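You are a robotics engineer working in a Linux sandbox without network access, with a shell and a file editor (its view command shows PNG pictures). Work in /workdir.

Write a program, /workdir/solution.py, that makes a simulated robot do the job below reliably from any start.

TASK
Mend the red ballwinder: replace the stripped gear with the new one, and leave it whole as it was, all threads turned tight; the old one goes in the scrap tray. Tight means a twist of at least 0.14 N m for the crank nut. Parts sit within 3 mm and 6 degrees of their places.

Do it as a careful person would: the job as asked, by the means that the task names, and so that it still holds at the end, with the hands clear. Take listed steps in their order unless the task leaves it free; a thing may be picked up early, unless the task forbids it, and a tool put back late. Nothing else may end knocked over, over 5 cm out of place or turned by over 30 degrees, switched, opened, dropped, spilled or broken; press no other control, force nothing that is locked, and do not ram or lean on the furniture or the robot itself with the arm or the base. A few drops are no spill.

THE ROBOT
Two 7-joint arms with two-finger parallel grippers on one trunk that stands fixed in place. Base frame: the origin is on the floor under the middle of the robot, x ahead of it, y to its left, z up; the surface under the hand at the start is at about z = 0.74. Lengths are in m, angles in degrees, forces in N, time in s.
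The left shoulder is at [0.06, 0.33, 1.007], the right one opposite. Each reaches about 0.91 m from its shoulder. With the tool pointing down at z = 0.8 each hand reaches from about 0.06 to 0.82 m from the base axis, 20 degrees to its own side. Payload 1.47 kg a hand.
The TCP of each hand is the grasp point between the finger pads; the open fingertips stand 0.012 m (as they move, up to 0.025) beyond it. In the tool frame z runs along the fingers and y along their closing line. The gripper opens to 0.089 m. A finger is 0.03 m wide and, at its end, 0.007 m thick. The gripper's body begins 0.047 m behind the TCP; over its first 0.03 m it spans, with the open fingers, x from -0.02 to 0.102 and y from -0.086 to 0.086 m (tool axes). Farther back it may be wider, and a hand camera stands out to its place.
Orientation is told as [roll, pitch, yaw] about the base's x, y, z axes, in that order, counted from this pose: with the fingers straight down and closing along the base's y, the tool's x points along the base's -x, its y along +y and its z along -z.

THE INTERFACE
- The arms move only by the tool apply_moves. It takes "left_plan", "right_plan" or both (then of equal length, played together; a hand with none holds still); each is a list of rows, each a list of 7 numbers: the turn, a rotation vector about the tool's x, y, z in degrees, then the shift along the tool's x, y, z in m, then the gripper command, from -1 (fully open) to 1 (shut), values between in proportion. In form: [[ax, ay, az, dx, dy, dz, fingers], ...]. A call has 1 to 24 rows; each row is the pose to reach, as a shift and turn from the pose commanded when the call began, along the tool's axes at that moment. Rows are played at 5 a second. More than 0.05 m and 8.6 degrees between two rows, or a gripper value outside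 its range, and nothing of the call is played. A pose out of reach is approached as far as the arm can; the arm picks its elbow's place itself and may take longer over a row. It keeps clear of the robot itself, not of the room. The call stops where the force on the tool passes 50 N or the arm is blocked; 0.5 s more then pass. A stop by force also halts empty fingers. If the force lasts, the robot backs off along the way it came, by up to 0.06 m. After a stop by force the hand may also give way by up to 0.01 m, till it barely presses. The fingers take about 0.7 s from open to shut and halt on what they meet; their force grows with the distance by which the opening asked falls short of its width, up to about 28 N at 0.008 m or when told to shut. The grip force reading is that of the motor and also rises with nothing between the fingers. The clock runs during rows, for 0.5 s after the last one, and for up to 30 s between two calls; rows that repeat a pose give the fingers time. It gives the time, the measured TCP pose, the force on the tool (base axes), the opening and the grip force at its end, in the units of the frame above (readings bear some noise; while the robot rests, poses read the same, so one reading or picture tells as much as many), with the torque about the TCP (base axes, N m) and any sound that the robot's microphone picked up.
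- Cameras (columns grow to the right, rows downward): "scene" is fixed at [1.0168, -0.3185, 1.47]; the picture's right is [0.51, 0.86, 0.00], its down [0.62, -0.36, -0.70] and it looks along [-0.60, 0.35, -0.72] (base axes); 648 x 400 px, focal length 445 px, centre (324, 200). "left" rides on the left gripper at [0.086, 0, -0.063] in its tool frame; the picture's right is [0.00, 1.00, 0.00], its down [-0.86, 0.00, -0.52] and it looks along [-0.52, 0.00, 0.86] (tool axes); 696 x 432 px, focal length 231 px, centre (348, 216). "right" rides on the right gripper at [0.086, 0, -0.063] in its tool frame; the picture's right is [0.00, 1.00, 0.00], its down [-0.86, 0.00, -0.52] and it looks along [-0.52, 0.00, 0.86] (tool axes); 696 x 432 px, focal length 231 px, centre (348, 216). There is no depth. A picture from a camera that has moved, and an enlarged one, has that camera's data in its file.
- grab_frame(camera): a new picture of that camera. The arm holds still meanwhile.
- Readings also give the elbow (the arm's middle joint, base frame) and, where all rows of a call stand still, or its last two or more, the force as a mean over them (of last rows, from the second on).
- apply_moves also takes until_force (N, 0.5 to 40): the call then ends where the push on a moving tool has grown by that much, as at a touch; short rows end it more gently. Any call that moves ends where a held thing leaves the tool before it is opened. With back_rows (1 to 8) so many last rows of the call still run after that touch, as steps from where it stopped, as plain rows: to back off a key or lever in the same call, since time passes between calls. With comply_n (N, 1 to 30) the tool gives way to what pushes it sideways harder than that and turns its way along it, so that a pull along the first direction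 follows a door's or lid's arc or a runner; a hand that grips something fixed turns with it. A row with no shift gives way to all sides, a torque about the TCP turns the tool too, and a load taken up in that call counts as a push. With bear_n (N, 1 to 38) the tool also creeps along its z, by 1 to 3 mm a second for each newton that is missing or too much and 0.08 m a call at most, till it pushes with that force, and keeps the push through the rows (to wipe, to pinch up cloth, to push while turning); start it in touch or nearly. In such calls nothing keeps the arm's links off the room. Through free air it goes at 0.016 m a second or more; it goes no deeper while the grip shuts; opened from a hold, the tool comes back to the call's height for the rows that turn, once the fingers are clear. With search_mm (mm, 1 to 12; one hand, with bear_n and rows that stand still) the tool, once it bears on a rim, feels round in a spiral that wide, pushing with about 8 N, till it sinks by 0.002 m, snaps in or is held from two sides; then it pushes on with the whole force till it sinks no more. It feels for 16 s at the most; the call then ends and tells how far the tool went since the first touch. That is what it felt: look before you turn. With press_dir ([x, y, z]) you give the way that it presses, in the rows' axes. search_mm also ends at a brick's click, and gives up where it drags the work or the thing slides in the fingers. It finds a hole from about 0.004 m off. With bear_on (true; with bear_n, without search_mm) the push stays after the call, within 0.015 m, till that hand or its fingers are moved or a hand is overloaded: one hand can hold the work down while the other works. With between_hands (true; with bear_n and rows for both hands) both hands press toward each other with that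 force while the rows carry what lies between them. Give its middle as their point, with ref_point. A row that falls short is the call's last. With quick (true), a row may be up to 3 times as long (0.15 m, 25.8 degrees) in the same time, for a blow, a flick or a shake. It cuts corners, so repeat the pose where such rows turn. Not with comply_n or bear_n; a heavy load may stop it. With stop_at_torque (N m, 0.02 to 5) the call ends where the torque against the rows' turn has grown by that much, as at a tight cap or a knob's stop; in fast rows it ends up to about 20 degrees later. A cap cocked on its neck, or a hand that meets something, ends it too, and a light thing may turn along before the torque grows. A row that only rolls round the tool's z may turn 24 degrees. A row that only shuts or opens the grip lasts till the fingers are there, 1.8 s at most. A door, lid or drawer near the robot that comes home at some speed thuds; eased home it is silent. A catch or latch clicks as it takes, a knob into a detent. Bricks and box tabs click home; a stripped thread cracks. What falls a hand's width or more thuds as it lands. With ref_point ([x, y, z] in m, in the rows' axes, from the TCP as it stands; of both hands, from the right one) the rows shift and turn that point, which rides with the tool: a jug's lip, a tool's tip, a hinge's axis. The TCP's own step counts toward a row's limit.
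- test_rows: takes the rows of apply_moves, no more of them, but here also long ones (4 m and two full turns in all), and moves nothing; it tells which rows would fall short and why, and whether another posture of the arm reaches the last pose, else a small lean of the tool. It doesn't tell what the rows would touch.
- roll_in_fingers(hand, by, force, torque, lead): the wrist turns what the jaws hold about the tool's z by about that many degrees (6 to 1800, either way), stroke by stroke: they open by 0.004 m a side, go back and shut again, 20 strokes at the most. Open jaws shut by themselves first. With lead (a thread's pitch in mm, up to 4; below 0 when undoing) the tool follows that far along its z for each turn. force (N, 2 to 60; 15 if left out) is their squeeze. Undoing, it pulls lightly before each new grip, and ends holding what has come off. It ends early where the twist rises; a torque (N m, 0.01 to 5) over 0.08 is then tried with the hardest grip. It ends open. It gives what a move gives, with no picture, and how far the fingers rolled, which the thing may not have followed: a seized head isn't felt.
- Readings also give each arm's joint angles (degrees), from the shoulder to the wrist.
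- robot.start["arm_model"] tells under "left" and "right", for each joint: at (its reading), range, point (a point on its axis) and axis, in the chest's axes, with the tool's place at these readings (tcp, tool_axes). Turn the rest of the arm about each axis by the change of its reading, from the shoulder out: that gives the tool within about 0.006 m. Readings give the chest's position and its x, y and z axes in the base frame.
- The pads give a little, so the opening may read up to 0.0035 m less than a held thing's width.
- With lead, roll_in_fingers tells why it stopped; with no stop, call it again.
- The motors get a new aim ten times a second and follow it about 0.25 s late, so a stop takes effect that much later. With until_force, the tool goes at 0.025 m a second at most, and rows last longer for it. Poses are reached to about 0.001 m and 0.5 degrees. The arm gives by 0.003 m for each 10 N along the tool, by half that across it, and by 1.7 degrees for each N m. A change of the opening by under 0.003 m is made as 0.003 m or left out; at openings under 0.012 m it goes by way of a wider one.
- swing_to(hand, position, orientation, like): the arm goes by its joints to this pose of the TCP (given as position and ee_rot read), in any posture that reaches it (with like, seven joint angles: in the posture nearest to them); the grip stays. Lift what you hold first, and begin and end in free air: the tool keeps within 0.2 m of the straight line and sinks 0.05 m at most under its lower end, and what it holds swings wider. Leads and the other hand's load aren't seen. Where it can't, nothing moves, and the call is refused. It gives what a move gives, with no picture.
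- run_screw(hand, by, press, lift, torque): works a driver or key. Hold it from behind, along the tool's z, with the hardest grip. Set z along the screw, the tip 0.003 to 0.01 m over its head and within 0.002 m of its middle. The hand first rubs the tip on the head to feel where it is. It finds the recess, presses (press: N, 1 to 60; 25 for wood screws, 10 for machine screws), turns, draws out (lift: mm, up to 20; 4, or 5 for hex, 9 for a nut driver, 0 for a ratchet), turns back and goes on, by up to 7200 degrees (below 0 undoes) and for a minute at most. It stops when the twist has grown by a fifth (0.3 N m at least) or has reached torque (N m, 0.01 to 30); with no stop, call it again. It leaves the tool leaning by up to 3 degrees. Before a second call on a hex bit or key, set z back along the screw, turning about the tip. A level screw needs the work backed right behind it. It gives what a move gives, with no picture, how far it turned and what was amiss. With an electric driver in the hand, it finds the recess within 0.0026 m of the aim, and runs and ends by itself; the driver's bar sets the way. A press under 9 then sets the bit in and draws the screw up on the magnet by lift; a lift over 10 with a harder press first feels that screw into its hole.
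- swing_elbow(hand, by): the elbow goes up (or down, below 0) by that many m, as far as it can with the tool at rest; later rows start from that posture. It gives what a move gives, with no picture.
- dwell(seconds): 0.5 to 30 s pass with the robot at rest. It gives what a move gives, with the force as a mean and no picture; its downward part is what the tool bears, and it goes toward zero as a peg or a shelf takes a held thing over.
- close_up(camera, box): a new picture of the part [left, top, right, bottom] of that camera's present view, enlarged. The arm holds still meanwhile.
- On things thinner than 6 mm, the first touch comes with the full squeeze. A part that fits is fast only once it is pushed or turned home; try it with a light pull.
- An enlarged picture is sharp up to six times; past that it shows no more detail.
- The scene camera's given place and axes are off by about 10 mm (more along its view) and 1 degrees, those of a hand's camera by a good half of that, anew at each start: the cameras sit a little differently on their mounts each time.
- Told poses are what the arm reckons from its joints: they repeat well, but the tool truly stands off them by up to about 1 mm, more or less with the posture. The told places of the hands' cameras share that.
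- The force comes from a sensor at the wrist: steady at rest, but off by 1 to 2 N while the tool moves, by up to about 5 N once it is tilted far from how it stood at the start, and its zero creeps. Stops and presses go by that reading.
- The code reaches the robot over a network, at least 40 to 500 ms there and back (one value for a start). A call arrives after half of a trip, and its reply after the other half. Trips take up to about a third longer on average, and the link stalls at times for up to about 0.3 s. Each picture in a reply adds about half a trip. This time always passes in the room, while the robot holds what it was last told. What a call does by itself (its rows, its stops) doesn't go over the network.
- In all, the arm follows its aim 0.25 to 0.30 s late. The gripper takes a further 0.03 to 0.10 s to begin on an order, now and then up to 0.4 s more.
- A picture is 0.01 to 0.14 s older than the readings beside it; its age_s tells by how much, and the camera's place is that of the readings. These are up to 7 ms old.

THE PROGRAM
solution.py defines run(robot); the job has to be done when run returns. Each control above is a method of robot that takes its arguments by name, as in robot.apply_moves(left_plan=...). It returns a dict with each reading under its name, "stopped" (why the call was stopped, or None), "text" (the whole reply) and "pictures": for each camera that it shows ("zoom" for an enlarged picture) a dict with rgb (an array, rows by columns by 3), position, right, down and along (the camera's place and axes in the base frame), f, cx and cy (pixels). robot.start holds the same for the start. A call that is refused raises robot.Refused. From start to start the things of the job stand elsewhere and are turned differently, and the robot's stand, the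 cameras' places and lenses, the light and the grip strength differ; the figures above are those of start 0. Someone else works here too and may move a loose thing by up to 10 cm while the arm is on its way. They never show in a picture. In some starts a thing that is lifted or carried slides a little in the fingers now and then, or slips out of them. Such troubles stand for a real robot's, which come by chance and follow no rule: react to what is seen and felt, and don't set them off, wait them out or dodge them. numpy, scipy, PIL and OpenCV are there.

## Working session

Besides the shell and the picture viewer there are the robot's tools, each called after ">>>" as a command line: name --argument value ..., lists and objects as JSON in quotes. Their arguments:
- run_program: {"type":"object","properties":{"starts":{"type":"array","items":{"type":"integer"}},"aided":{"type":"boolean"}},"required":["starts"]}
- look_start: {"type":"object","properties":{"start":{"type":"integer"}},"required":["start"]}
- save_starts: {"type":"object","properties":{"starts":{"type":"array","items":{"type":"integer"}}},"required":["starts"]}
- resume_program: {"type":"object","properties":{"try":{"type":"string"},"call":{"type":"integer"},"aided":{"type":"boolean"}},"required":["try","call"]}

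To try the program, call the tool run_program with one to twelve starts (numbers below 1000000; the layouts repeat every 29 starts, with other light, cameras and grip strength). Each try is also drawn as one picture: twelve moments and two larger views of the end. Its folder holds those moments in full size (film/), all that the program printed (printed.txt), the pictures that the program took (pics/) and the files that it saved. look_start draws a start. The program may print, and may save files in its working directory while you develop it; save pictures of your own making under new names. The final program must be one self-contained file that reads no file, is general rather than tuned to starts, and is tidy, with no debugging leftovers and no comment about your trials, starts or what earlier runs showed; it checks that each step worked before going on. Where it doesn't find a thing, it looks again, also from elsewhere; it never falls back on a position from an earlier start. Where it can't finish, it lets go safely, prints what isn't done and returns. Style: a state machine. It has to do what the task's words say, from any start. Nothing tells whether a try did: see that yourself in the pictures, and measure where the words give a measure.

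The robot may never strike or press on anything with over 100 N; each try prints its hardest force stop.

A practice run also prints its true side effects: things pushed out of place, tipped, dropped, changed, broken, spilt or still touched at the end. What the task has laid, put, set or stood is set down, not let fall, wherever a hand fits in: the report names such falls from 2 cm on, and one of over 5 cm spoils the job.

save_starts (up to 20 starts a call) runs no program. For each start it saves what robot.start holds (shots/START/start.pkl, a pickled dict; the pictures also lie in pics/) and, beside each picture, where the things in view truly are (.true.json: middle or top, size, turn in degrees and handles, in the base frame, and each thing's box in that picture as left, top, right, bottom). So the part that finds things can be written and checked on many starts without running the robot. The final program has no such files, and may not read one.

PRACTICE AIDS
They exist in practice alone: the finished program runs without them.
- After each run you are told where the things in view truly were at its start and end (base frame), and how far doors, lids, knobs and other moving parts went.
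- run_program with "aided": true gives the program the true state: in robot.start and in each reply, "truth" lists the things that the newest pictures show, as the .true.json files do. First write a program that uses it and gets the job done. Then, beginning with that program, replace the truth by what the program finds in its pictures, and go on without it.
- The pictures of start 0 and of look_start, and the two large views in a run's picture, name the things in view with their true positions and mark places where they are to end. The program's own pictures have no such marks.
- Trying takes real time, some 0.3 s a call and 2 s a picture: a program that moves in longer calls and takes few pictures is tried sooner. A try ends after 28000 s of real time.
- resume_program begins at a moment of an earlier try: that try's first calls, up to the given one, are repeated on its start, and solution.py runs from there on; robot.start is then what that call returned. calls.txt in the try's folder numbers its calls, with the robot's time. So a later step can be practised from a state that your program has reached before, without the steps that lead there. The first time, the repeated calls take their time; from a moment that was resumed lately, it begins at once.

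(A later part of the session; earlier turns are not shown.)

```bash
cd /workdir && ls && wc -l src/*.py && cat src/a_geo.py src/b_vis.py
```

```text
__pycache__
build.sh
dev
m.py
mont.py
pics
runs
shots
solution.py
src
start0
tab.py
  324 src/a_geo.py
  223 src/b_vis.py
  209 src/c_arm.py
  265 src/d_bench.py
  321 src/e_job.py
  536 src/f_run.py
 1878 total
"""Replace the stripped gear of the red ballwinder.

The parts are found by fitting edge models to the hand cameras' pictures. A state
machine takes the winder apart, scraps the old gear and builds it up again.
Lengths are in m and angles in degrees; only the models are drawn in mm.
"""
import contextlib
import enum
import functools
import itertools
from dataclasses import dataclass, replace

import cv2
import numpy as np
from scipy.optimize import least_squares
from scipy.spatial.transform import Rotation

MM = 0.001
TABLE = 0.74
UP = np.array([0.0, 0.0, 1.0])
TOOL_DOWN = np.diag([-1.0, 1.0, -1.0])


class Setback(Exception):
    """A step didn't work; the job takes stock and tries again."""


class NoGrip(Setback):
    """The fingers can't get round a part."""


# ---------------------------------------------------------------- geometry

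def turn(x=0.0, y=0.0, z=0.0):
    return Rotation.from_rotvec([x, y, z], degrees=True).as_matrix()


def turn_vector(R):
    return Rotation.from_matrix(R).as_rotvec(degrees=True)


def wrap(angle, period=360.0):
    return (angle + period / 2) % period - period / 2


def heading(angle):
    return np.array([np.cos(np.radians(angle)), np.sin(np.radians(angle)), 0.0])


def bearing(v):
    return np.degrees(np.arctan2(v[1], v[0]))


def yaw_and_lean(R):
    """Splits R into a turn about the vertical and a lean after it (a turn vector)."""
    axis = np.cross(UP, R[:, 2])
    sine = np.linalg.norm(axis)
    angle = np.degrees(np.arctan2(sine, R[2, 2]))
    lean = axis / sine * angle if sine > 1e-9 else np.array([angle, 0.0, 0.0])
    return bearing((turn(*-lean) @ R)[:, 0]), lean


class Pose:
    """A place and its axes; `pose @ other` carries a pose or points along."""

    def __init__(self, p=(0, 0, 0), R=np.eye(3)):
        self.p, self.R = np.array(p, float), np.array(R, float)

    @staticmethod
    def step(d):
        """The pose for three shifts in mm and three turns."""
        return Pose(np.asarray(d[:3]) * MM, turn(*d[3:]))

    def __matmul__(self, other):
        if isinstance(other, Pose):
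            return Pose(self.p + self.R @ other.p, self.R @ other.R)
        return np.asarray(other, float) @ self.R.T + self.p

    def shifted(self, v):
        return Pose(self.p + v, self.R)

    @property
    def inverse(self):
        return Pose(-self.R.T @ self.p, self.R.T)

    @property
    def yaw(self):
        return yaw_and_lean(self.R)[0]

    @property
    def tilt(self):
        return np.degrees(np.arccos(np.clip(self.R[2, 2], -1, 1)))

    def gap(self, other):
        return np.linalg.norm(self.p - other.p), np.linalg.norm(turn_vector(self.R.T @ other.R))

    def is_near(self, other, shift, angle):
        return np.linalg.norm(self.p - other.p) <= shift and self.gap(other)[1] <= angle


# ---------------------------------------------------------------- models

def circle(radius, count, x=0.0, y=0.0, phase=0.0):
    a = np.radians(phase + np.arange(count) * 360 / count)
    return np.column_stack([x + radius * np.cos(a), y + radius * np.sin(a)])


def rectangle(x0, x1, y0, y1):
    return np.array([[x0, y0], [x1, y0], [x1, y1], [x0, y1]], float)


def teeth(count, x=0.0, phase=0.0):
    """The outline of a gear of module 2."""
    tooth = np.array([[count - 2.5, -2], [count + 2, -0.95], [count + 2, 0.95], [count - 2.5, 2]])
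    turns = [turn(z=phase + 360 * k / count)[:2, :2] for k in range(count)]
    return np.vstack([tooth @ R.T for R in turns]) + [x, 0]


def at_height(outline, z):
    return np.column_stack([outline, np.full(len(outline), z)]) * MM


class Shape:
    """The edges that show in a picture, and the convex solids that hide things or are in the way."""

    def __init__(self):
        self.points, self.tangents, self.surface = np.zeros((3, 0, 3))
        self.core = np.zeros((0, 3))    # points at which its colour shows
        self.round_sides, self.solids = [], []

    def line(self, a, b, count):
        along = (np.arange(count)[:, None] + 0.5) / count
        self.points = np.vstack([self.points, a + (b - a) * along])
        self.tangents = np.vstack([self.tangents, np.tile((b - a) / np.linalg.norm(b - a), (count, 1))])

    def loop(self, outline, z, spacing):
        corners = at_height(outline, z)
        for a, b in zip(corners, np.roll(corners, -1, 0)):
            self.line(a, b, max(1, round(np.linalg.norm(b - a) / MM / spacing)))

    def ring(self, radius, z, count, x=0.0, y=0.0):
        self.points = np.vstack([self.points, at_height(circle(radius, count, x, y), z)])
        self.tangents = np.vstack([self.tangents, at_height(circle(1 / MM, count, phase=90), 0)])

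    def solid(self, low_outline, z0, z1, high_outline=None):
        low = at_height(low_outline, z0)
        high = at_height(low_outline if high_outline is None else high_outline, z1)
        normals = np.cross(np.roll(low, -1, 0) - low, high - low)
        normals /= np.linalg.norm(normals, axis=1)[:, None]
        offsets = np.r_[(normals * low).sum(1), high[0, 2], -low[0, 2]]
        self.solids.append((np.vstack([low, high]), np.vstack([normals, UP, -UP]), offsets))
        rings = [low + (high - low) * f for f in np.linspace(0, 1, 2 + int((z1 - z0) / 15))]
        rings += [cap.mean(0) + (cap - cap.mean(0)) * f for cap in (low, high) for f in (0.4, 0.7, 0.85)]
        dots = [np.linspace(a, b, 1 + int(np.linalg.norm(b - a) / 0.005), endpoint=False)
                for ring in rings for a, b in zip(ring, np.roll(ring, -1, 0))]
        self.surface = np.vstack([self.surface, *dots])
        self.core = np.vstack([self.core, 0.8 * np.vstack(dots) + 0.1 * (low + high).mean(0)])

    def cone(self, r0, z0, r1, z1, count=0, x=0.0, y=0.0):
        """A round solid; `count` points mark each side of its silhouette."""
        self.solid(circle(r0, 16, x, y), z0, z1, circle(r1, 16, x, y))
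        if count:
            self.round_sides.append((np.array([x, y, 0]) * MM, r0 * MM, z0 * MM, r1 * MM, z1 * MM, count))

    def edges(self, eye):
        """Edge points and their directions, with the silhouettes as seen from `eye`."""
        points, tangents = [self.points], [self.tangents]
        for centre, r0, z0, r1, z1, count in self.round_sides:
            away = eye - centre
            cosine = (r0 + (r1 - r0) * (eye[2] - z0) / (z1 - z0)) / np.hypot(*away[:2])
            for side in (1, -1) if abs(cosine) < 1 else ():
                out = heading(bearing(away) + side * np.degrees(np.arccos(cosine)))
                a, b = centre + r0 * out + z0 * UP, centre + r1 * out + z1 * UP
                points.append(a + (b - a) * (np.arange(count)[:, None] + 0.5) / count)
                tangents.append(np.tile((b - a) / np.linalg.norm(b - a), (count, 1)))
        return np.vstack(points), np.vstack(tangents)

    def hides(self, points, eye):
        hidden = np.zeros(len(points), bool)
        for _, normals, offsets in self.solids:
            rate = (eye - points) @ normals.T
            rate[np.abs(rate) < 1e-12] = 1e-12
            t = (offsets - 0.12 * MM - points @ normals.T) / rate
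            hidden |= np.where(rate > 0, t, 1).min(1) > np.where(rate < 0, t, 0).max(1)
        return hidden

    def contains(self, points):
        return np.any([(points @ normals.T < offsets - MM).all(1) for _, normals, offsets in self.solids], axis=0)


PINS = (-37, 56.5)
SPINDLE_TOP = 73.6 * MM


def winder_shape():
    """The winder without its loose parts: origin under the spindle, x toward the spool."""
    s = Shape()
    s.solid(rectangle(-55, 145, -45, 45), 0, 20)
    s.cone(11, 20, 11, 23)
    s.ring(11, 23, 40)
    s.cone(4, 23, 4, 72.2, 20)
    s.cone(4, 72.2, 3, 73.6)
    s.ring(3, 73.6, 20)
    for x in PINS:
        s.cone(6, 20, 6, 36, x=x)
        s.ring(6, 36, 24, x)
        s.cone(3, 36, 3, 44, 3, x)
        s.cone(3, 44, 1.8, 47, x=x)
        s.ring(1.8, 47, 10, x)
    s.cone(29.5, 23, 29.5, 33, x=PINS[1])
    s.loop(teeth(32, PINS[1], 180 / 32), 33, 5)
    s.cone(30, 49, 30, 52, x=101)
    s.ring(30, 52, 48, 101)
    s.cone(16, 52, 16, 111, 12, 101)
    s.cone(18, 111, 14, 116, x=101)
    s.cone(2, 20, 8, 105, x=137, y=37)
    s.core = at_height([(x, y) for y in (-41, -34, 34, 41) for x in range(-50, 90, 12)], 20)
    return s


def gear_shape():
    s = Shape()
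    s.cone(21.5, 0, 21.5, 10)
    s.loop(teeth(24), 10, 2.5)
    s.cone(12, 10, 12, 23, 6)
    s.ring(12, 10, 36)
    s.ring(12, 23, 36)
    boss = circle(9.85, 6, phase=30)
    s.solid(boss, 23, 32)
    s.loop(boss, 23, 2)
    s.loop(boss, 32, 1.2)
    for a, b in zip(at_height(boss, 23), at_height(boss, 32)):
        s.line(a, b, 4)
    s.ring(4.35, 32, 36)
    s.cone(26.4, 0, 26.4, 1)
    s.loop(teeth(24), 0, 5)
    s.ring(4.35, 0, 16)
    s.surface = np.vstack([s.surface, at_height(circle(26, 32), 10)])
    return s


def guard_shape():
    s = Shape()
    plate = rectangle(-46, 65.5, -27, 27)
    s.solid(plate, 0, 8)
    s.loop(plate, 0, 3)
    s.loop(plate, 8, 3)
    s.ring(13, 8, 40)
    for x in PINS:
        s.ring(3.6, 8, 12, x)
    return s


def crank_shape():
    s = Shape()
    s.cone(16, 0, 16, 15, 8)
    s.cone(16, 15, 15, 16)
    s.ring(16, 0, 40)
    s.ring(15, 16, 48)
    s.ring(4.5, 16, 24)
    s.loop(circle(10.6, 6, phase=30), 0, 3)
    arm = rectangle(-7.6, 7.6, -52.7, -12)
    s.solid(arm, 8.8, 15.4)
    s.loop(arm, 8.8, 3)
    s.loop(arm, 15.4, 3)
    for a, b in zip(at_height(arm[:2], 8.8), at_height(arm[:2], 15.4)):
        s.line(a, b, 3)
    black = s.core
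    s.cone(6.4, 15.4, 8.5, 43, 10, y=-45)
    s.cone(8.5, 43, 5, 49, 3, y=-45)
    s.ring(5, 49, 16, y=-45)
    s.core = black
    return s


def nut_shape():
    s = Shape()
    s.cone(8.5, 0, 8.5, 2.7, 2)
    s.cone(8.5, 2.7, 12.85, 5)
    s.cone(12.85, 5, 12.85, 14, 6)
    s.cone(12.85, 14, 12.2, 15)
    for radius, z, count in ((4.8, 0, 20), (8.5, 0, 32), (12.85, 5, 32), (12.2, 15, 48), (4.75, 15, 28)):
        s.ring(radius, z, count)
    return s


def tray_shape():
    s = Shape()
    corners = [circle(8, 12, *(57.35 * heading(a + 45))[:2], phase=a)[:4] for a in range(0, 360, 90)]
    s.loop(np.vstack(corners), 18.9, 3)
    s.solid(rectangle(-42, 42, -42, 42), 0, 4)
    for x0, x1, y0, y1 in ((-50, -46, -46, 46), (46, 50, -46, 46), (-46, 46, -50, -46), (-46, 46, 46, 50)):
        s.solid(rectangle(x0, x1, y0, y1), 12, 18.5)
    return s


def board_shape():
    s = Shape()
    s.solid(rectangle(-55, 55, -55, 55), 0, 8)
    s.loop(rectangle(-49, 49, -49, 49), 8, 3)
    s.cone(3.5, 8, 3.5, 23, 12)
    s.ring(3, 23, 16)
    return s


def fingertip(opening):
    """How far the fingertips stand beyond the TCP; they move on an arc."""
    return np.sqrt(0.0485 ** 2 - ((opening - 0.023) / 2) ** 2) - 0.0232


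@functools.lru_cache(maxsize=64)
def hand_shape(opening, with_body):
    """The gripper in the hand's frame: z runs up the arm, x away from the camera."""
    s = Shape()
    tip, half = -fingertip(opening) / MM, opening / 2 / MM
    for side in (1, -1):
        for x, y0, y1, z0, z1 in ((15, 0, 7, tip, tip + 42), (9, 7, 13.5, tip + 8, tip + 42),
                                  (17, 0, 42, tip + 41, 48)):
            s.solid(rectangle(-x, x, *sorted([side * (half + y0), side * (half + y1)])), z0, z1)
    if with_body:
        s.solid(rectangle(-102, 20, -half - 42, half + 42), 47, 77)
        s.solid(circle(55, 12), 77, 200)
        s.surface = np.vstack([s.surface, *(at_height(circle(r, 72), z) for r in (80, 105, 130) for z in (200, 290))])
    return s


# ---------------------------------------------------------------- vision

# How freely a fit may shift (mm) and turn a thing, by axis.
ON_TABLE = (20, 20, 0.01, 0.01, 0.01, 10)
UPRIGHT = (20, 20, 20, 0.01, 0.01, 10)
LOOSE = (20, 20, 20, 15, 15, 15)


def told_camera(picture):
    u, _, vt = np.linalg.svd(np.array([picture["right"], picture["down"], picture["along"]]).T)
    return Pose(picture["position"], u @ vt)


def edge_maps(image):
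    """For twelve directions, how clearly an edge runs that way at each pixel."""
    image = cv2.GaussianBlur(image, (0, 0), 0.8)
    scale = 0.25 / (image.mean(2, keepdims=True) + 40)
    gx, gy = (cv2.Sobel(image, cv2.CV_32F, dx, 1 - dx) * scale for dx in (1, 0))
    xx, xy, yy = (gx * gx).sum(2), (gx * gy).sum(2), (gy * gy).sum(2)
    strength, total = np.tanh(np.sqrt(xx + yy) / 0.2), xx + yy + 1e-9
    maps = []
    for c, s, _ in (heading(a).tolist() for a in range(0, 180, 15)):
        share = (xx * s * s - 2 * xy * s * c + yy * c * c) / total
        maps.append(strength * share * share * share)
    return maps


def tint_of(rgb):
    """How warm and how pink colours are, whatever their brightness."""
    return np.log(rgb + 8.0) @ np.array([[1, 1], [0, -2], [-1, 1]], np.float32)


def some_of(rows, count):
    return rows[np.linspace(0, len(rows) - 1, min(count, len(rows))).astype(int)]


def distinct(poses, count, shift, angle=180):
    """The first poses that differ from one another by a shift or an angle."""
    kept = []
    for pose in poses:
        if len(kept) < count and not any(pose.is_near(other, shift, angle) for other in kept):
            kept.append(pose)
    return kept


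def group_edges(group, eye):
    """The edge points that show apart from `eye`, and their directions. A group is a list of (shape, pose)."""
    edges = [(place, *shape.edges(place.inverse @ eye)) for shape, place in group]
    points = np.vstack([place @ p for place, p, _ in edges])
    tangents = np.vstack([t @ place.R.T for place, _, t in edges])
    shown = np.flatnonzero(~hidden(points, eye, group))
    rays = points[shown] - eye
    cells = np.rint(rays / np.linalg.norm(rays, axis=1)[:, None] * np.linalg.norm(eye) / (1.6 * MM))
    apart = np.sort(shown[np.unique(cells @ [1, 1e4, 1e8], return_index=True)[1]])
    return points[apart], tangents[apart]


def hidden(points, eye, things):
    covered = np.zeros(len(points), bool)
    for shape, pose in things:
        covered |= shape.hides(pose.inverse @ points, pose.inverse @ eye)
    return covered


class View:
    """A picture and its camera."""

    def __init__(self, picture, mount, fingers, table_tint):
        self.image = cv2.GaussianBlur(np.asarray(picture["rgb"], np.float32), (0, 0), 0.8)
        self.focal, self.centre = picture["f"], np.array([picture["cx"], picture["cy"]])
        self.told = told_camera(picture)
        self.camera = self.told @ mount
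        self.fingers, self.table_tint = fingers, table_tint

    def uncovered(self):
        """An image that is 0 on the fingers and 1 elsewhere."""
        mask, (shape, hand) = np.ones(self.image.shape[:2], np.uint8), self.fingers
        for corners, _, _ in shape.solids:
            cv2.fillConvexPoly(mask, cv2.convexHull(self.project(hand @ corners).astype(np.int32)), 0)
        return mask

    def project(self, points):
        seen = (points - self.camera.p) @ self.camera.R
        return self.centre + self.focal * seen[..., :2] / np.maximum(seen[..., 2:], 1e-4)

    def inside(self, pixels):
        return ((pixels > 4) & (pixels < np.array(self.image.shape[1::-1]) - 4)).all(-1)

    def sample(self, pixels, image=None):
        pixels = (pixels - 0.5).astype(np.float32)
        return cv2.remap(self.image if image is None else image, pixels[..., 0], pixels[..., 1],
                         cv2.INTER_LINEAR, borderMode=cv2.BORDER_REPLICATE)

    def edges(self, group, pose, others=()):
        """The group's edge points in view: in its own frame, as pixels, and their normals there."""
        points, tangents = group_edges(group, pose.inverse @ self.camera.p)
        pixels = self.project(pose @ points)
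        along = self.project(pose @ (points + tangents * 1e-4)) - pixels
        length = np.linalg.norm(along, axis=1)
        seen = self.inside(pixels) & (length > 1e-6)
        seen[seen] = ~hidden(pose @ points[seen], self.camera.p, [*others, self.fingers])
        return points[seen], pixels[seen], along[seen, ::-1] * [1, -1] / length[seen, None]

    def nearest_edges(self, pixels, normals, reach):
        """How far along each normal the likeliest edge lies, and how clear it is."""
        steps = np.arange(-reach - 2.0, reach + 3)
        lines = pixels[:, None] + steps[:, None] * normals[:, None]
        across = normals[:, None, ::-1] * [-1, 1]
        colours = sum(self.sample(lines + k * across) for k in (-1.5, 0, 1.5)) / 3
        slope = np.linalg.norm(colours[:, 2:] - colours[:, :-2], axis=2)
        contrast = slope / (colours[:, 1:-1].mean(2) + 40)
        peaks = (slope[:, 1:-1] >= slope[:, 2:]) & (slope[:, 1:-1] > slope[:, :-2])
        merit = peaks * np.tanh(contrast[:, 1:-1] / 0.25) * np.exp(-0.5 * (steps[2:-2] / (0.6 * reach)) ** 2)
        i, j = np.arange(len(pixels)), merit.argmax(1) + 1
        a, b, c = slope[i, j - 1], slope[i, j], slope[i, j + 1]
        offsets = steps[j + 1] + np.clip(0.5 * (a - c) / np.minimum(a - 2 * b + c, -1e-6), -0.5, 0.5)
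        return offsets, np.clip((contrast[i, j] - 0.03) / 0.08, 0, 1) * (merit.max(1) > 0)

    def fit(self, group, pose, spread, others=(), slack=2.5):
        """Draws a group onto the picture's edges from `slack` mm off; gives (match, pose)."""
        per_mm = self.focal * MM / np.linalg.norm(pose.p - self.camera.p)
        spread, change = np.array(spread, float), np.zeros(6)

        def placed(d):
            return Pose(pose.p + d[:3] * MM, turn(*d[3:]) @ pose.R)

        for reach in np.geomspace(max(3, slack * per_mm), 2.6, 3 if slack < 1 else 6).round().astype(int):
            points, pixels, normals = self.edges(group, placed(change), others)
            if len(points) < 30:
                return 0.0, pose
            offsets, weights = self.nearest_edges(pixels, normals, reach)
            slopes = np.column_stack([((self.project(placed(change + d) @ points) - pixels) * normals).sum(1)
                                      for d in np.eye(6) * 0.01]) / 0.01
            step = np.zeros(6)
            for scale in (0.6, 0.4, 0.25, 0.2):
                weighted = slopes.T * weights / (1 + ((slopes @ step - offsets) / (scale * reach)) ** 2) ** 2
                step = np.linalg.solve(weighted @ slopes + np.diag(spread ** -2),
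                                       weighted @ offsets - change / spread ** 2)
            change = change + step
        match = (weights * np.exp(-((slopes @ step - offsets) / 1.5) ** 2)).sum() / (len(points) + 10)
        return match, placed(change)

    def best_fit(self, group, guesses, spread, others=(), slack=2.5):
        return max((self.fit(group, guess, spread, others, slack) for guess in guesses), key=lambda f: f[0])

    def from_above(self, x, y, z):
        """The picture as a map of the level plane at z."""
        pixels = self.project(np.stack([x, y, np.full_like(x, z)], -1))
        row, column = np.array(x.shape) // 2
        stride = np.linalg.norm(pixels[row, column + 1] - pixels[row, column])
        image = cv2.GaussianBlur(self.image, (0, 0), min(0.4 * stride, 8)) if stride > 2 else None
        return self.sample(pixels, image), self.inside(pixels) & (cv2.erode(self.sample(pixels, self.uncovered), None) > 0)

    def search(self, group, tint, rests, centre, half, cell):
        """Slides a group, lying in each of its rests, over a square round `centre`; gives poses, the best first."""
        extent = max(np.linalg.norm(place @ shape.surface, axis=1).max() for shape, place in group)
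        n, rim = int(half / cell), int((extent + max(np.hypot(*rest.p[:2]) for rest in rests)) / cell) + 3
        ticks = np.arange(-n - rim, n + rim + 1) * cell
        x, y = np.meshgrid(ticks + centre[0], ticks + centre[1])

        @functools.cache
        def maps(level):
            image, seen = self.from_above(x, y, centre[2] + level * 2 * cell)
            tinted = self.has_tint(image, tint).astype(np.float32)
            patches = np.maximum(tinted - cv2.blur(tinted, (int(2.5 * extent / cell),) * 2), 0)
            return [m * seen for m in (*edge_maps(image), patches)]

        def mean_along(points, layers):
            total = np.zeros((2 * n + 1,) * 2, np.float32)
            cells = np.rint(points / [cell, cell, 2 * cell]).astype(int) + [rim, rim, 0]
            for (column, row, level), layer in zip(cells.tolist(), layers):
                total += maps(level)[layer][row:row + 2 * n + 1, column:column + 2 * n + 1]
            return total / max(1, len(points))

        found, eye, core = [], self.camera.p - centre, some_of(group[0][0].core, 24)
        for rest in rests:
            points, tangents = group_edges(group, rest.inverse @ eye)
            points, tangents = rest @ some_of(points, 120), some_of(tangents, 120) @ rest.R.T
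            directions = np.rint(bearing((tangents - np.outer(tangents[:, 2], eye / eye[2])).T) / 15).astype(int)
            score = mean_along(points, directions % 12) * (0.3 + mean_along(rest @ core, [12] * len(core)))
            for _ in range(1 + 40 // (len(rests) + 7)):
                _, best, _, (column, row) = cv2.minMaxLoc(score)
                found.append((best, rest.shifted(centre + np.array([column - n, row - n, 0]) * cell)))
                cv2.circle(score, (column, row), max(3, n // 12), 0, -1)
        return [pose for _, pose in sorted(found, key=lambda f: -f[0])]

    def colours(self, points):
        return self.sample(self.project(points)[None])[0]

    def lightness(self):
        return np.percentile(self.image[::4, ::4].mean(2), 75)

    def has_tint(self, rgb, ranges):
        warmth, pinkness = np.moveaxis(tint_of(rgb) - self.table_tint, -1, 0)
        values = warmth, pinkness, rgb.mean(-1) / self.lightness
        return np.all([(value > low) & (value < high) for value, (low, high) in zip(values, ranges)], axis=0)

    def behind(self, point, z):
        """The place at height z that the camera sees in line with this point."""
        ray = point - self.camera.p
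        return point + ray * (z - point[2]) / ray[2]


def solve_mount(sightings, guess):
    """The camera's mounting error and the pose on the table of the thing that all sightings show."""
    def unpack(d):
        return Pose.step(d[:6]), Pose([*guess.p[:2] + d[6:8] * MM, TABLE], turn(z=guess.yaw + d[8]))

    def misses(d):
        mount, pose = unpack(d)
        for view, points, pixels in sightings:
            view.camera = view.told @ mount
            yield (view.project(pose @ points) - pixels) * np.linalg.norm(pose.p - view.camera.p) / view.focal

    def cost(d):
        return np.concatenate([d[:3] / 8, d[3:6] / 0.5, *(m.ravel() / np.sqrt(len(m)) / (0.08 * MM) for m in misses(d))])

    best = least_squares(cost, np.zeros(9)).x
    return *unpack(best), max(np.linalg.norm(m, axis=1).mean() for m in misses(best))
```

```bash
cd /workdir && cat src/c_arm.py src/d_bench.py
```

```text
# ---------------------------------------------------------------- arms

FULL_OPENING = 0.0888
UPPER_ARM, FOREARM, WRIST_OFFSET, WRIST_TO_TCP = 0.2977, 0.3512, 0.076, 0.2468
UPPER_ARM_BEND, FOREARM_BEND = 10.16, 12.77
TURN_STEP = 8
LIFTED = TABLE + 0.12
PICTURE = np.array([696, 432])


class Link:
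    """The robot and its newest readings."""

    def __init__(self, robot):
        self.robot, self.readings = robot, robot.start

    def call(self, control, **arguments):
        try:
            reply = getattr(self.robot, control)(**arguments)
        except self.robot.Refused as refusal:
            raise Setback(f"{control} was refused: {refusal}") from None
        if "left_position" in reply:
            self.readings = reply
        return reply


class Arm:
    """One arm. Its poses are those of the hand: level when the fingers point straight down."""

    def __init__(self, link, side):
        self.link, self.side, self.sign = link, side, 1 if side == "left" else -1
        start = link.readings
        chest = Pose(start["chest position"], np.array(start["chest axes"]).T)
        self.shoulder = chest @ [0.06, 0.33 * self.sign, 0]
        self.aim = self.pose
        self.fingers, self.fell_short = -1.0, False
        picture = start["pictures"][side]
        self.focal, self.told_mount = picture["f"], self.pose.inverse @ told_camera(picture)
        self.table_tint = np.median(tint_of(np.asarray(picture["rgb"])[80:280, 150:550]), axis=(0, 1))
        self.mount, self.calibrated = Pose(), False

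    def reading(self, name):
        return self.link.readings[f"{self.side}_{name}"]

    @property
    def pose(self):
        return Pose(self.reading("position"), Rotation.from_euler("xyz", self.reading("ee_rot"), True).as_matrix())

    @property
    def opening(self):
        return float(self.reading("gripper_width"))

    @property
    def is_cramped(self):
        """Whether the arm is in a posture that it may only get out of by a swing."""
        return self.fell_short or abs(self.reading("joint angles")[4]) > 100

    def spare_reach(self, hand):
        x, y, z = (hand @ [0, 0, WRIST_TO_TCP] - self.shoulder) @ hand.R
        return UPPER_ARM + FOREARM - np.hypot(np.hypot(x, y) - WRIST_OFFSET, z)

    def wrist_angle(self, hand):
        """How far the hand is rolled, 0 to 360; the wrist can't pass the ends."""
        return (hand.yaw - self.outward(hand @ [0, 0, WRIST_TO_TCP])) % 360

    def strain(self, hand):
        """How awkward a pose is for this arm; endless if it can't take it, or lift a part from there."""
        spare = self.spare_reach(hand.shifted(max(0.0, LIFTED - hand.p[2]) * UP))
        sideways = abs(np.degrees(np.arcsin(hand.R[:, 2] @ heading(self.outward(hand.p) + 90))))
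        rolled = abs(self.wrist_angle(hand) - 180) + 0.6 * sideways
        camera_is_low = hand.R[2, 0] > 0.52
        if spare < 0.003 or rolled > 168 or sideways > 47 or hand.tilt > 60 or camera_is_low:
            return np.inf
        return (hand.tilt / 20 + (sideways / 20) ** 2 + max(0, 0.03 - spare) * 60 + max(0, spare - 0.3) * 15
                + (max(0, rolled - 125) / 30) ** 2)

    def outward(self, point):
        return bearing(point - self.shoulder)

    def drawn_in(self, hand, spare):
        """The pose, shifted toward the shoulder if it leaves less reach to spare than that."""
        while self.spare_reach(hand) < spare:
            hand = hand.shifted(-0.002 * heading(self.outward(hand.p)))
        return hand

    def viewpoint(self, point, distance, wrist_angle):
        """A pose that points at `point`, leaning outward only as far as the reach asks."""
        outward = self.outward(point)
        for lean in range(0, 50, 3):
            R = turn(*(lean * heading(outward - 90))) @ turn(z=outward + wrist_angle)
            hand = Pose(point + distance * R[:, 2], R)
            if self.spare_reach(hand) > 0.015:
                return hand
        raise Setback(f"too far for the {self.side} hand to look at")

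    def roll_to(self, goal):
        """How far the hand has to yaw on its way to goal, going round the way that the wrist allows."""
        joint = 180 + self.sign * self.reading("joint angles")[6]
        begin = joint + wrap(self.wrist_angle(self.aim) - joint)
        allowed = self.wrist_angle(goal) - begin + self.outward(goal.p) - self.outward(self.aim.p)
        return allowed + wrap(goal.yaw - self.aim.yaw - allowed)

    @staticmethod
    def between(start, goal, step, roll=None):
        """Poses from start (left out) to goal."""
        (yaw0, lean0), (yaw1, lean1) = yaw_and_lean(start.R), yaw_and_lean(goal.R)
        roll = wrap(yaw1 - yaw0) if roll is None else roll
        count = np.ceil(max(np.linalg.norm(goal.p - start.p) / step,
                            np.hypot(roll, np.linalg.norm(lean1 - lean0)) / TURN_STEP, 1))
        return [Pose(start.p + (goal.p - start.p) * f, turn(*(lean0 + (lean1 - lean0) * f)) @ turn(z=yaw0 + roll * f))
                for f in np.arange(1, count + 1) / count]

    def play(self, poses, **options):
        """Runs through poses; gives the reason if the robot stopped on the way."""
        for first in range(0, len(poses), 24):
            part = poses[first:first + 24]
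            moves = [self.aim.inverse @ pose for pose in part]
            rows = [[*(TOOL_DOWN @ turn_vector(m.R)).tolist(), *(TOOL_DOWN @ m.p).tolist(), self.fingers]
                    for m in moves]
            stopped = self.link.call("apply_moves", **{f"{self.side}_plan": rows}, **options)["stopped"]
            shift, angle = self.pose.gap(part[-1])
            if not stopped and (shift > 0.008 or angle > 4):
                stopped, self.fell_short = "it fell short", True
            self.aim = self.pose if stopped else part[-1]
            if stopped:
                return stopped
        return None

    def move(self, *goals, step=0.025):
        poses = [self.aim]
        for goal in goals:
            poses += self.between(poses[-1], goal, step)
        stopped = self.play(poses[1:])
        if stopped:
            raise Setback(f"the {self.side} hand was stopped: {stopped}")

    def feel(self, goal, force, step):
        """Goes toward goal; True if it touched something first."""
        return self.play(self.between(self.aim, goal, step), until_force=force) is not None

    def home_in(self, goal, point):
        """Sinks to goal in stages, steering a point of the hand onto its line; gives the offset that this took."""
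        offset, height = np.zeros(3), self.aim.p[2] - goal.p[2]
        for left, gain in ((0.75, 0), (0.5, 0.5), (0.25, 0.33), (0, 0.25)):
            if self.feel(goal.shifted(left * height * UP + offset), 4, 0.003):
                raise Setback(f"the {self.side} hand met something on its way down")
            offset += gain * (goal @ point - self.pose @ point) * [1, 1, 0]
        return offset

    def feel_round(self):
        """Bears down lightly and feels round in a spiral until the held part sinks."""
        self.play([self.aim] * 3, bear_n=5, search_mm=2, press_dir=(TOOL_DOWN @ self.aim.R.T @ -UP).tolist())
        self.aim = self.pose

    def settle(self, goal, point=(0, 0, -0.025)):
        """Takes out what the joints' friction leaves of the way to goal, judged at a point of the hand."""
        for attempt in range(8):
            now = self.pose
            miss, angle = goal @ point - now @ point, now.gap(goal)[1]
            if np.hypot(*miss[:2]) < (0.3 + 0.04 * attempt) * MM and abs(miss[2]) < 0.8 * MM and angle < 1:
                break
            R = turn(*(0.5 * turn_vector(goal.R @ now.R.T))) @ self.aim.R if angle > 0.7 else self.aim.R
            self.play([Pose(self.aim @ point + 0.8 * miss - R @ point, R)])

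    def set_opening(self, opening):
        self.fingers = float(np.clip(1 - 2 * opening / FULL_OPENING, -1, 1))
        self.play([self.aim])

    def swing(self, position, yaw):
        """Goes to a level pose by the joints, with the elbow straight above the arm's line."""
        hand = Pose(position, turn(z=yaw))
        wrist = hand @ [0, 0, WRIST_TO_TCP] - self.shoulder
        out = np.hypot(*wrist[:2]) - WRIST_OFFSET
        a, b, d = UPPER_ARM, FOREARM, min(np.hypot(out, wrist[2]), UPPER_ARM + FOREARM - 1e-4)
        shoulder = np.degrees(np.arctan2(out, wrist[2]) - np.arccos((a * a + d * d - b * b) / (2 * a * d)))
        elbow = np.degrees(np.arccos((d * d - a * a - b * b) / (2 * a * b)))
        shoulder, elbow = shoulder - UPPER_ARM_BEND, elbow + UPPER_ARM_BEND + FOREARM_BEND
        joints = [-self.sign * self.outward(hand.p), shoulder, 0, elbow, 0, 180 - shoulder - elbow,
                  self.sign * (self.wrist_angle(hand) - 180)]
        stopped = self.link.call("swing_to", hand=self.side, position=hand.p.tolist(),
                                 orientation=[0, 0, float(wrap(yaw))], like=[float(q) for q in joints])["stopped"]
        self.aim, self.fell_short = self.pose, False
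        if stopped:
            raise Setback(f"the {self.side} arm was stopped: {stopped}")

    def roll(self, **arguments):
        """Turns the thing between the fingers, stroke by stroke."""
        reply = self.link.call("roll_in_fingers", hand=self.side, **arguments)
        self.aim = self.pose
        self.fingers = 1.0 if self.reading("grasp_force") > 5 else 1 - 2 * self.opening / FULL_OPENING
        return reply["stopped"] or ""

    def camera(self, hand):
        return hand @ self.told_mount @ self.mount

    def view(self, point=None, radius=None):
        """The whole picture, or a close-up of the ball of `radius` round `point`."""
        if point is None:
            picture = self.link.call("grab_frame", camera=self.side)["pictures"][self.side]
        else:
            seen = self.camera(self.pose).inverse @ point
            depth = max(seen[2], 0.02)
            half = PICTURE / PICTURE[1] * np.clip(self.focal * radius * np.linalg.norm(seen) / depth ** 2, 36, 216)
            middle = np.clip(PICTURE / 2 + self.focal * seen[:2] / depth, half, PICTURE - half)
            box = np.rint([*(middle - half), *(middle + half)]).astype(int).tolist()
            picture = self.link.call("close_up", camera=self.side, box=box)["pictures"]["zoom"]
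        return View(picture, self.mount, (hand_shape(round(self.opening, 3), False), self.pose), self.table_tint)


# ---------------------------------------------------------------- the things on the bench

# Ranges of warmth and pinkness, counted from those of the table top, and of lightness within the picture.
RED = ((-0.4, 1), (0.15, 2))
YELLOW = ((-0.2, 3), (-2, -0.3))
BRONZE = ((0.07, 0.55), (-0.32, -0.06))
GREY = ((-0.68, -0.18), (-0.1, 0.15))
BLACK = (*GREY, (0, 0.7))
BLUE = ((-2, -0.4), (-0.1, 0.3))
ANY_YAW = tuple(range(0, 360, 15))


def spun(step, span=360, lean=np.eye(3)):
    return [turn(z=yaw) @ lean for yaw in range(0, span, step)]


def pinches(width, place, yaws, roll=0):
    """Places where two fingers can hold a part: a width, and a frame whose y is their closing line."""
    return [(width * MM, Pose(np.array(place) * MM, turn(z=yaw) @ turn(x=roll))) for yaw in yaws]


@dataclass(frozen=True)
class Kind:
    shape: Shape
    tint: tuple
    middle: tuple           # of a ball that holds it
    radius: float
    stable: list            # the turns in which it commonly lies, the upright one first
    spread: tuple = LOOSE
    steepest: int = 0       # how far it may be tilted when it leans on something
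    symmetry: int = 360
    lookalikes: tuple = ()  # yaws at which most of its edges fit as well
    seat: float = 0.0       # height on the winder
    seat_yaws: tuple = (0,)
    entry: float = SPINDLE_TOP  # height at which it begins to fit closely
    width: float = 0.0      # between the fingers
    tips: tuple = ()        # where the middle of the fingertips goes
    grip_yaws: tuple = ()
    pitches: tuple = (0,)
    pinches: tuple = ()

    def elevation(self, pose):
        """How far its lowest point is above the table."""
        return (pose @ self.shape.surface)[:, 2].min() - TABLE

    def lying(self, turns):
        """Its poses in these turns, with its middle over the origin and its lowest point level with it."""
        return [Pose(-R @ self.middle * [1, 1, 0] - (self.shape.surface @ R[2]).min() * UP, R) for R in turns]

    def rests(self):
        return self.lying(self.stable)

    def leanings(self):
        leans = [turn(x=tilt) @ turn(z=yaw) for tilt in range(15, self.steepest + 1, 15)
                 for yaw in np.arange(0, self.symmetry, 5 if self.symmetry < 360 else 15 / heading(tilt)[1])]
        return self.lying([R for lean in leans for R in spun(15, lean=lean)])

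    def grips(self):
        """Ways to hold it for fitting: (its pose in the hand's frame, its width, how poor a grip that is)."""
        for (rank, yaw), pitch in itertools.product(enumerate(self.grip_yaws), self.pitches):
            tips = Pose(self.tips + 0.015 * abs(heading(pitch)[1]) * UP, turn(z=yaw) @ turn(y=pitch))
            second_best = rank if len(self.grip_yaws) == 2 else 0
            yield (tips @ Pose(fingertip(self.width) * UP)).inverse, self.width, (pitch / 8) ** 2 + second_best

    def rough_grips(self, pose):
        """Ways to get hold of it at all, however it lies."""
        for pitch, flip, skew in itertools.product(range(0, 360, 6), (0, 180), (0, -10, 10)):
            approach = Pose(R=turn(y=pitch) @ turn(z=flip) @ turn(x=skew))
            for width, frame in self.pinches:
                if (pose.R @ frame.R @ approach.R)[2, 2] < 0.66:
                    continue
                for x, y, depth in itertools.product((0, -8, 8), (0, -3, 3), (9, 6, 3.5)):
                    z = fingertip(width) - depth * MM - width / 2 * abs(heading(skew)[1])
                    hand = frame @ approach @ Pose((x * MM, y * MM, z))
                    yield hand.inverse, width, abs(skew) / 4 + abs(x) / 8 + abs(y) / 3 + 8 / depth

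    def fits_between_fingers(self, held, width):
        x, y, z = (held @ self.shape.surface).T
        between = (np.abs(x) < 0.016) & (z > -fingertip(width))
        return z.max() < 0.04 and np.abs(y[between]).max() < width / 2 + 0.005


GEAR = Kind(gear_shape(), GREY, (0, 0, 0.014), 0.03,
            spun(5, 15) + [R for tilt, step in ((18, 15), (123, 10)) for yaw in (0, 5, 10)
                           for R in spun(step, lean=turn(x=tilt) @ turn(z=yaw))],
            steepest=135, symmetry=15, lookalikes=(15, 30, 45), seat=0.023, seat_yaws=ANY_YAW[::4],
            width=0.024, tips=(0, 0, 0.0125), grip_yaws=ANY_YAW, pitches=(0, -6, 6, -12, 12, -18, 18),
            pinches=(*pinches(24, (0, 0, 20), ANY_YAW[:12]), *pinches(52, (0, 0, 5), ANY_YAW[:12])))
KINDS = {
    "winder": Kind(winder_shape(), RED, (0.012, 0, 0.045), 0.06, spun(4), UPRIGHT),
    "tray": Kind(tray_shape(), GREY, (0, 0, 0.015), 0.065, spun(5, 90), ON_TABLE),
    "board": Kind(board_shape(), BLUE, (0, 0, 0.01), 0.07, spun(5, 90), ON_TABLE),
    "new gear": GEAR,
    "old gear": replace(GEAR, tint=BRONZE),
    "guard": Kind(guard_shape(), YELLOW, (0.01, 0, 0.006), 0.06, spun(4), steepest=90,
                  seat=0.036, entry=0.047, width=0.054, tips=(0.01, 0, 0.0012), grip_yaws=(0, 180),
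                  pinches=tuple(pinch for x in (10, -28, 48) for pinch in (
                      *pinches(54, (x, 0, 7), [0]), *pinches(8, (x, 22, 4), [0], 90), *pinches(8, (x, -22, 4), [0], 90)))),
    "crank": Kind(crank_shape(), BLACK, (0, -0.016, 0.018), 0.042,
                  [R for x, y in ((13.5, 0), (-147, 0), (9, 92), (9, -92)) for R in spun(6, lean=turn(x=x) @ turn(y=y))],
                  steepest=165, seat=0.046, seat_yaws=(1,), entry=0.066,
                  width=0.032, tips=(0, 0, 0.003), grip_yaws=(-90, 90), pitches=(0, -6, 6, -12, 12),
                  pinches=(*pinches(32, (0, 0, 8), [90]), *pinches(68.7, (0, -18.3, 11), [0]),
                           *pinches(16.5, (0, -45, 37), ANY_YAW[:12:3]), *pinches(16, (0, 0, 8), [0], 90))),
    "nut": Kind(nut_shape(), YELLOW, (0, 0, 0.009), 0.018, [turn(), turn(x=180), *spun(10, lean=turn(x=90))],
                steepest=165, symmetry=1, seat=0.0628, seat_yaws=ANY_YAW,
                width=0.026, tips=(0, 0, 0.0047), grip_yaws=ANY_YAW,
                pinches=(*pinches(26, (0, 0, 7.5), ANY_YAW[:12]), *pinches(15, (0, 0, 7.5), [0], 90))),
}
PARTS = ("nut", "crank", "guard", "old gear", "new gear")
WOBBLY = ("nut", "crank")
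FINISHED_STACK = ["new gear", "guard", "crank", "nut"]
LEDGES = (0, 0.022, 0.045, 0.066)   # heights at which a fallen part may come to lie
TRAY_FLOOR = 0.004
THREAD_LENGTH = 0.0075
GOOD_MATCH, SURE_MATCH = 0.5, 0.66


def shows_peg(view, board):
    """The board has a wooden peg in the middle of its blue mat; the tray is of one colour."""
    peg, mat = (np.median(view.colours(board @ at_height(circle(radius, 12), z)), axis=0) + 5
                for radius, z in ((1.5, 21), (22, 8)))
    return peg[0] / peg[2] > 1.3 * mat[0] / mat[2]


class Relief:
    """A map of the highest point at each place, with things grown by a margin."""

    CELL, CORNER, SIZE = 0.002, np.array([0.0, -0.9]), np.array([600, 900])

    def __init__(self, things, margin):
        heights = np.full(self.SIZE[::-1], TABLE, np.float32)
        solids = [pose @ corners for shape, pose in things for corners, _, _ in shape.solids]
        for corners in sorted(solids, key=lambda c: c[:, 2].max()):
            cv2.fillConvexPoly(heights, cv2.convexHull(self.cells(corners)), float(corners[:, 2].max()))
        for shape, pose in things:
            np.maximum.at(heights, tuple(self.cells(pose @ shape.points).T[::-1]), (pose @ shape.points)[:, 2])
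        across = 2 * round(margin / self.CELL) + 1
        self.heights = cv2.dilate(heights, cv2.getStructuringElement(cv2.MORPH_ELLIPSE, (across, across)))

    @classmethod
    def cells(cls, points):
        return np.clip(np.rint((points[:, :2] - cls.CORNER) / cls.CELL), 0, cls.SIZE - 1).astype(np.int32)

    def under(self, points):
        columns, rows = self.cells(points).T
        return self.heights[rows, columns]

    def headroom(self, points):
        return (points[:, 2] - self.under(points)).min()


class Bench:
    """Where everything was last seen. The stack lists what is on the spindle, lowest first."""

    def __init__(self):
        self.pose = {"winder": Pose()}
        self.stack = ["old gear", "guard", "crank", "nut"]
        self.pose.update({name: self.seat(name) for name in self.stack})
        self.measured = set(self.stack)     # the parts that have been seen since they came onto the spindle
        self.nut_is_tight = True
        self.bare = np.zeros(Relief.SIZE[::-1], bool)

    def seat(self, name):
        return self.pose["winder"] @ Pose(KINDS[name].seat * UP)

    def off_seat(self, name):
        """A part's pose as seen from its seat."""
        return self.seat(name).inverse @ self.pose[name]

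    def is_seated(self, name):
        off = self.off_seat(name)
        height = THREAD_LENGTH + 0.002 if name == "nut" else 0.003 if name == "crank" else 0.0015
        yaw = min(abs(wrap(off.yaw - allowed)) for allowed in KINDS[name].seat_yaws)
        return (np.hypot(*off.p[:2]) < 0.0025 and off.p[2] < height and off.tilt < (9 if name == "crank" else 4)
                and (name == "nut" or yaw < 5))

    def is_on_spindle(self, name):
        part = self.pose["winder"].inverse @ self.pose[name]
        return np.hypot(*part.p[:2]) < 0.008 and part.p[2] < SPINDLE_TOP and part.tilt < 25

    def is_astray(self, name):
        """Whether a part lies overturned, leaning or on top of something."""
        if name in self.stack or name not in self.pose or name == "old gear" and self.is_scrapped():
            return False
        kind, pose = KINDS[name], self.pose[name]
        return kind.elevation(pose) > 0.014 or pose.R[2] @ kind.stable[0][2] < 0.9

    def is_scrapped(self):
        if "old gear" in self.stack or not {"old gear", "tray"} <= set(self.pose):
            return False
        x, y, z = self.pose["tray"].inverse @ (self.pose["old gear"] @ GEAR.middle)
        return max(abs(x), abs(y)) < 0.03 and z < 0.033

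    def members(self, name):
        """A thing and the parts that sit firmly on it."""
        firm = [part for part in self.stack if part in self.measured and (self.nut_is_tight or part not in WOBBLY)]
        return [name, *firm] if name == "winder" else [name]

    def group(self, name):
        if name != "winder":
            return [(KINDS[name].shape, Pose())]
        return [(KINDS[n].shape, self.pose[name].inverse @ self.pose[n]) for n in self.members(name)]

    def things(self, without=()):
        return [(KINDS[name].shape, pose) for name, pose in self.pose.items() if name not in without]

    def note(self, name, pose):
        """Records where a thing is; the stack goes with the winder."""
        if name == "winder":
            motion = pose @ self.pose[name].inverse
            self.pose.update({n: motion @ self.pose[n] for n in self.stack})
        self.pose[name] = pose
        if name in PARTS and name not in self.stack and self.is_on_spindle(name):
            self.stack.append(name)
        if name in self.stack and name not in WOBBLY and self.is_seated(name):
            self.pose[name] = self.seat(name) @ Pose(R=turn(z=self.off_seat(name).yaw * (name != "guard")))

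    def forget(self, name):
        if name == "winder":
            self.measured -= set(self.stack[-1:])
            return
        del self.pose[name]
        if name in self.stack:
            self.stack.remove(name)
            self.measured.discard(name)
            self.nut_is_tight = False

    def has_room(self, name, pose):
        """Whether a thing could lie like this: on something, and inside nothing else."""
        shape, others = KINDS[name].shape, self.things(without=[name])
        if any(other.contains(place.inverse @ (pose @ shape.core)).mean() > 0.1 for other, place in others):
            return False
        elevation = KINDS[name].elevation(pose)
        return abs(elevation) < 0.006 or elevation > 0 and Relief(others, 0.004).headroom(pose @ shape.surface) < 0.006

    def note_bare_table(self, view):
        """Marks the places that look like the plain table top in this picture."""
        x, y = (np.indices(Relief.SIZE[::-1])[::-1].T * Relief.CELL + Relief.CORNER).T
        image, seen = view.from_above(x, y, TABLE)
        image = cv2.GaussianBlur(image, (0, 0), 1.5) + 10
        tint = image / image.sum(2, keepdims=True)
        near = seen & (np.hypot(x - self.pose["winder"].p[0], y - self.pose["winder"].p[1]) < 0.3)
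        if near.any():
            rough = np.abs(np.log(image / cv2.GaussianBlur(image, (0, 0), 5))).max(2) > 0.1
            self.bare |= seen & ~rough & (np.linalg.norm(tint - np.median(tint[near], 0), axis=2) < 0.06)

    def note_clutter(self, points):
        (left, top), (right, bottom) = np.percentile(Relief.cells(points), (0, 100), axis=0).astype(int)
        self.bare[top:bottom, left:right] = False

    def free_spots(self, name, near):
        """Places on the table with room for a part and the fingers, the best first."""
        room = KINDS[name].radius + 0.025
        taken = Relief(self.things(without=[name]), room).heights > TABLE + MM
        across = round(2 * room / Relief.CELL)
        clutter = 1 - cv2.blur(self.bare.astype(np.float32), (across, across))
        spots = np.array([(x, y, TABLE) for x in np.arange(0.36, 0.76, 0.02) for y in np.arange(-0.4, 0.41, 0.02)])
        columns, rows = Relief.cells(spots).T
        cost = np.linalg.norm((spots - near)[:, :2], axis=1) + 2 * clutter[rows, columns]
        return [spots[i] for i in np.argsort(cost) if not taken[rows[i], columns[i]]]
```

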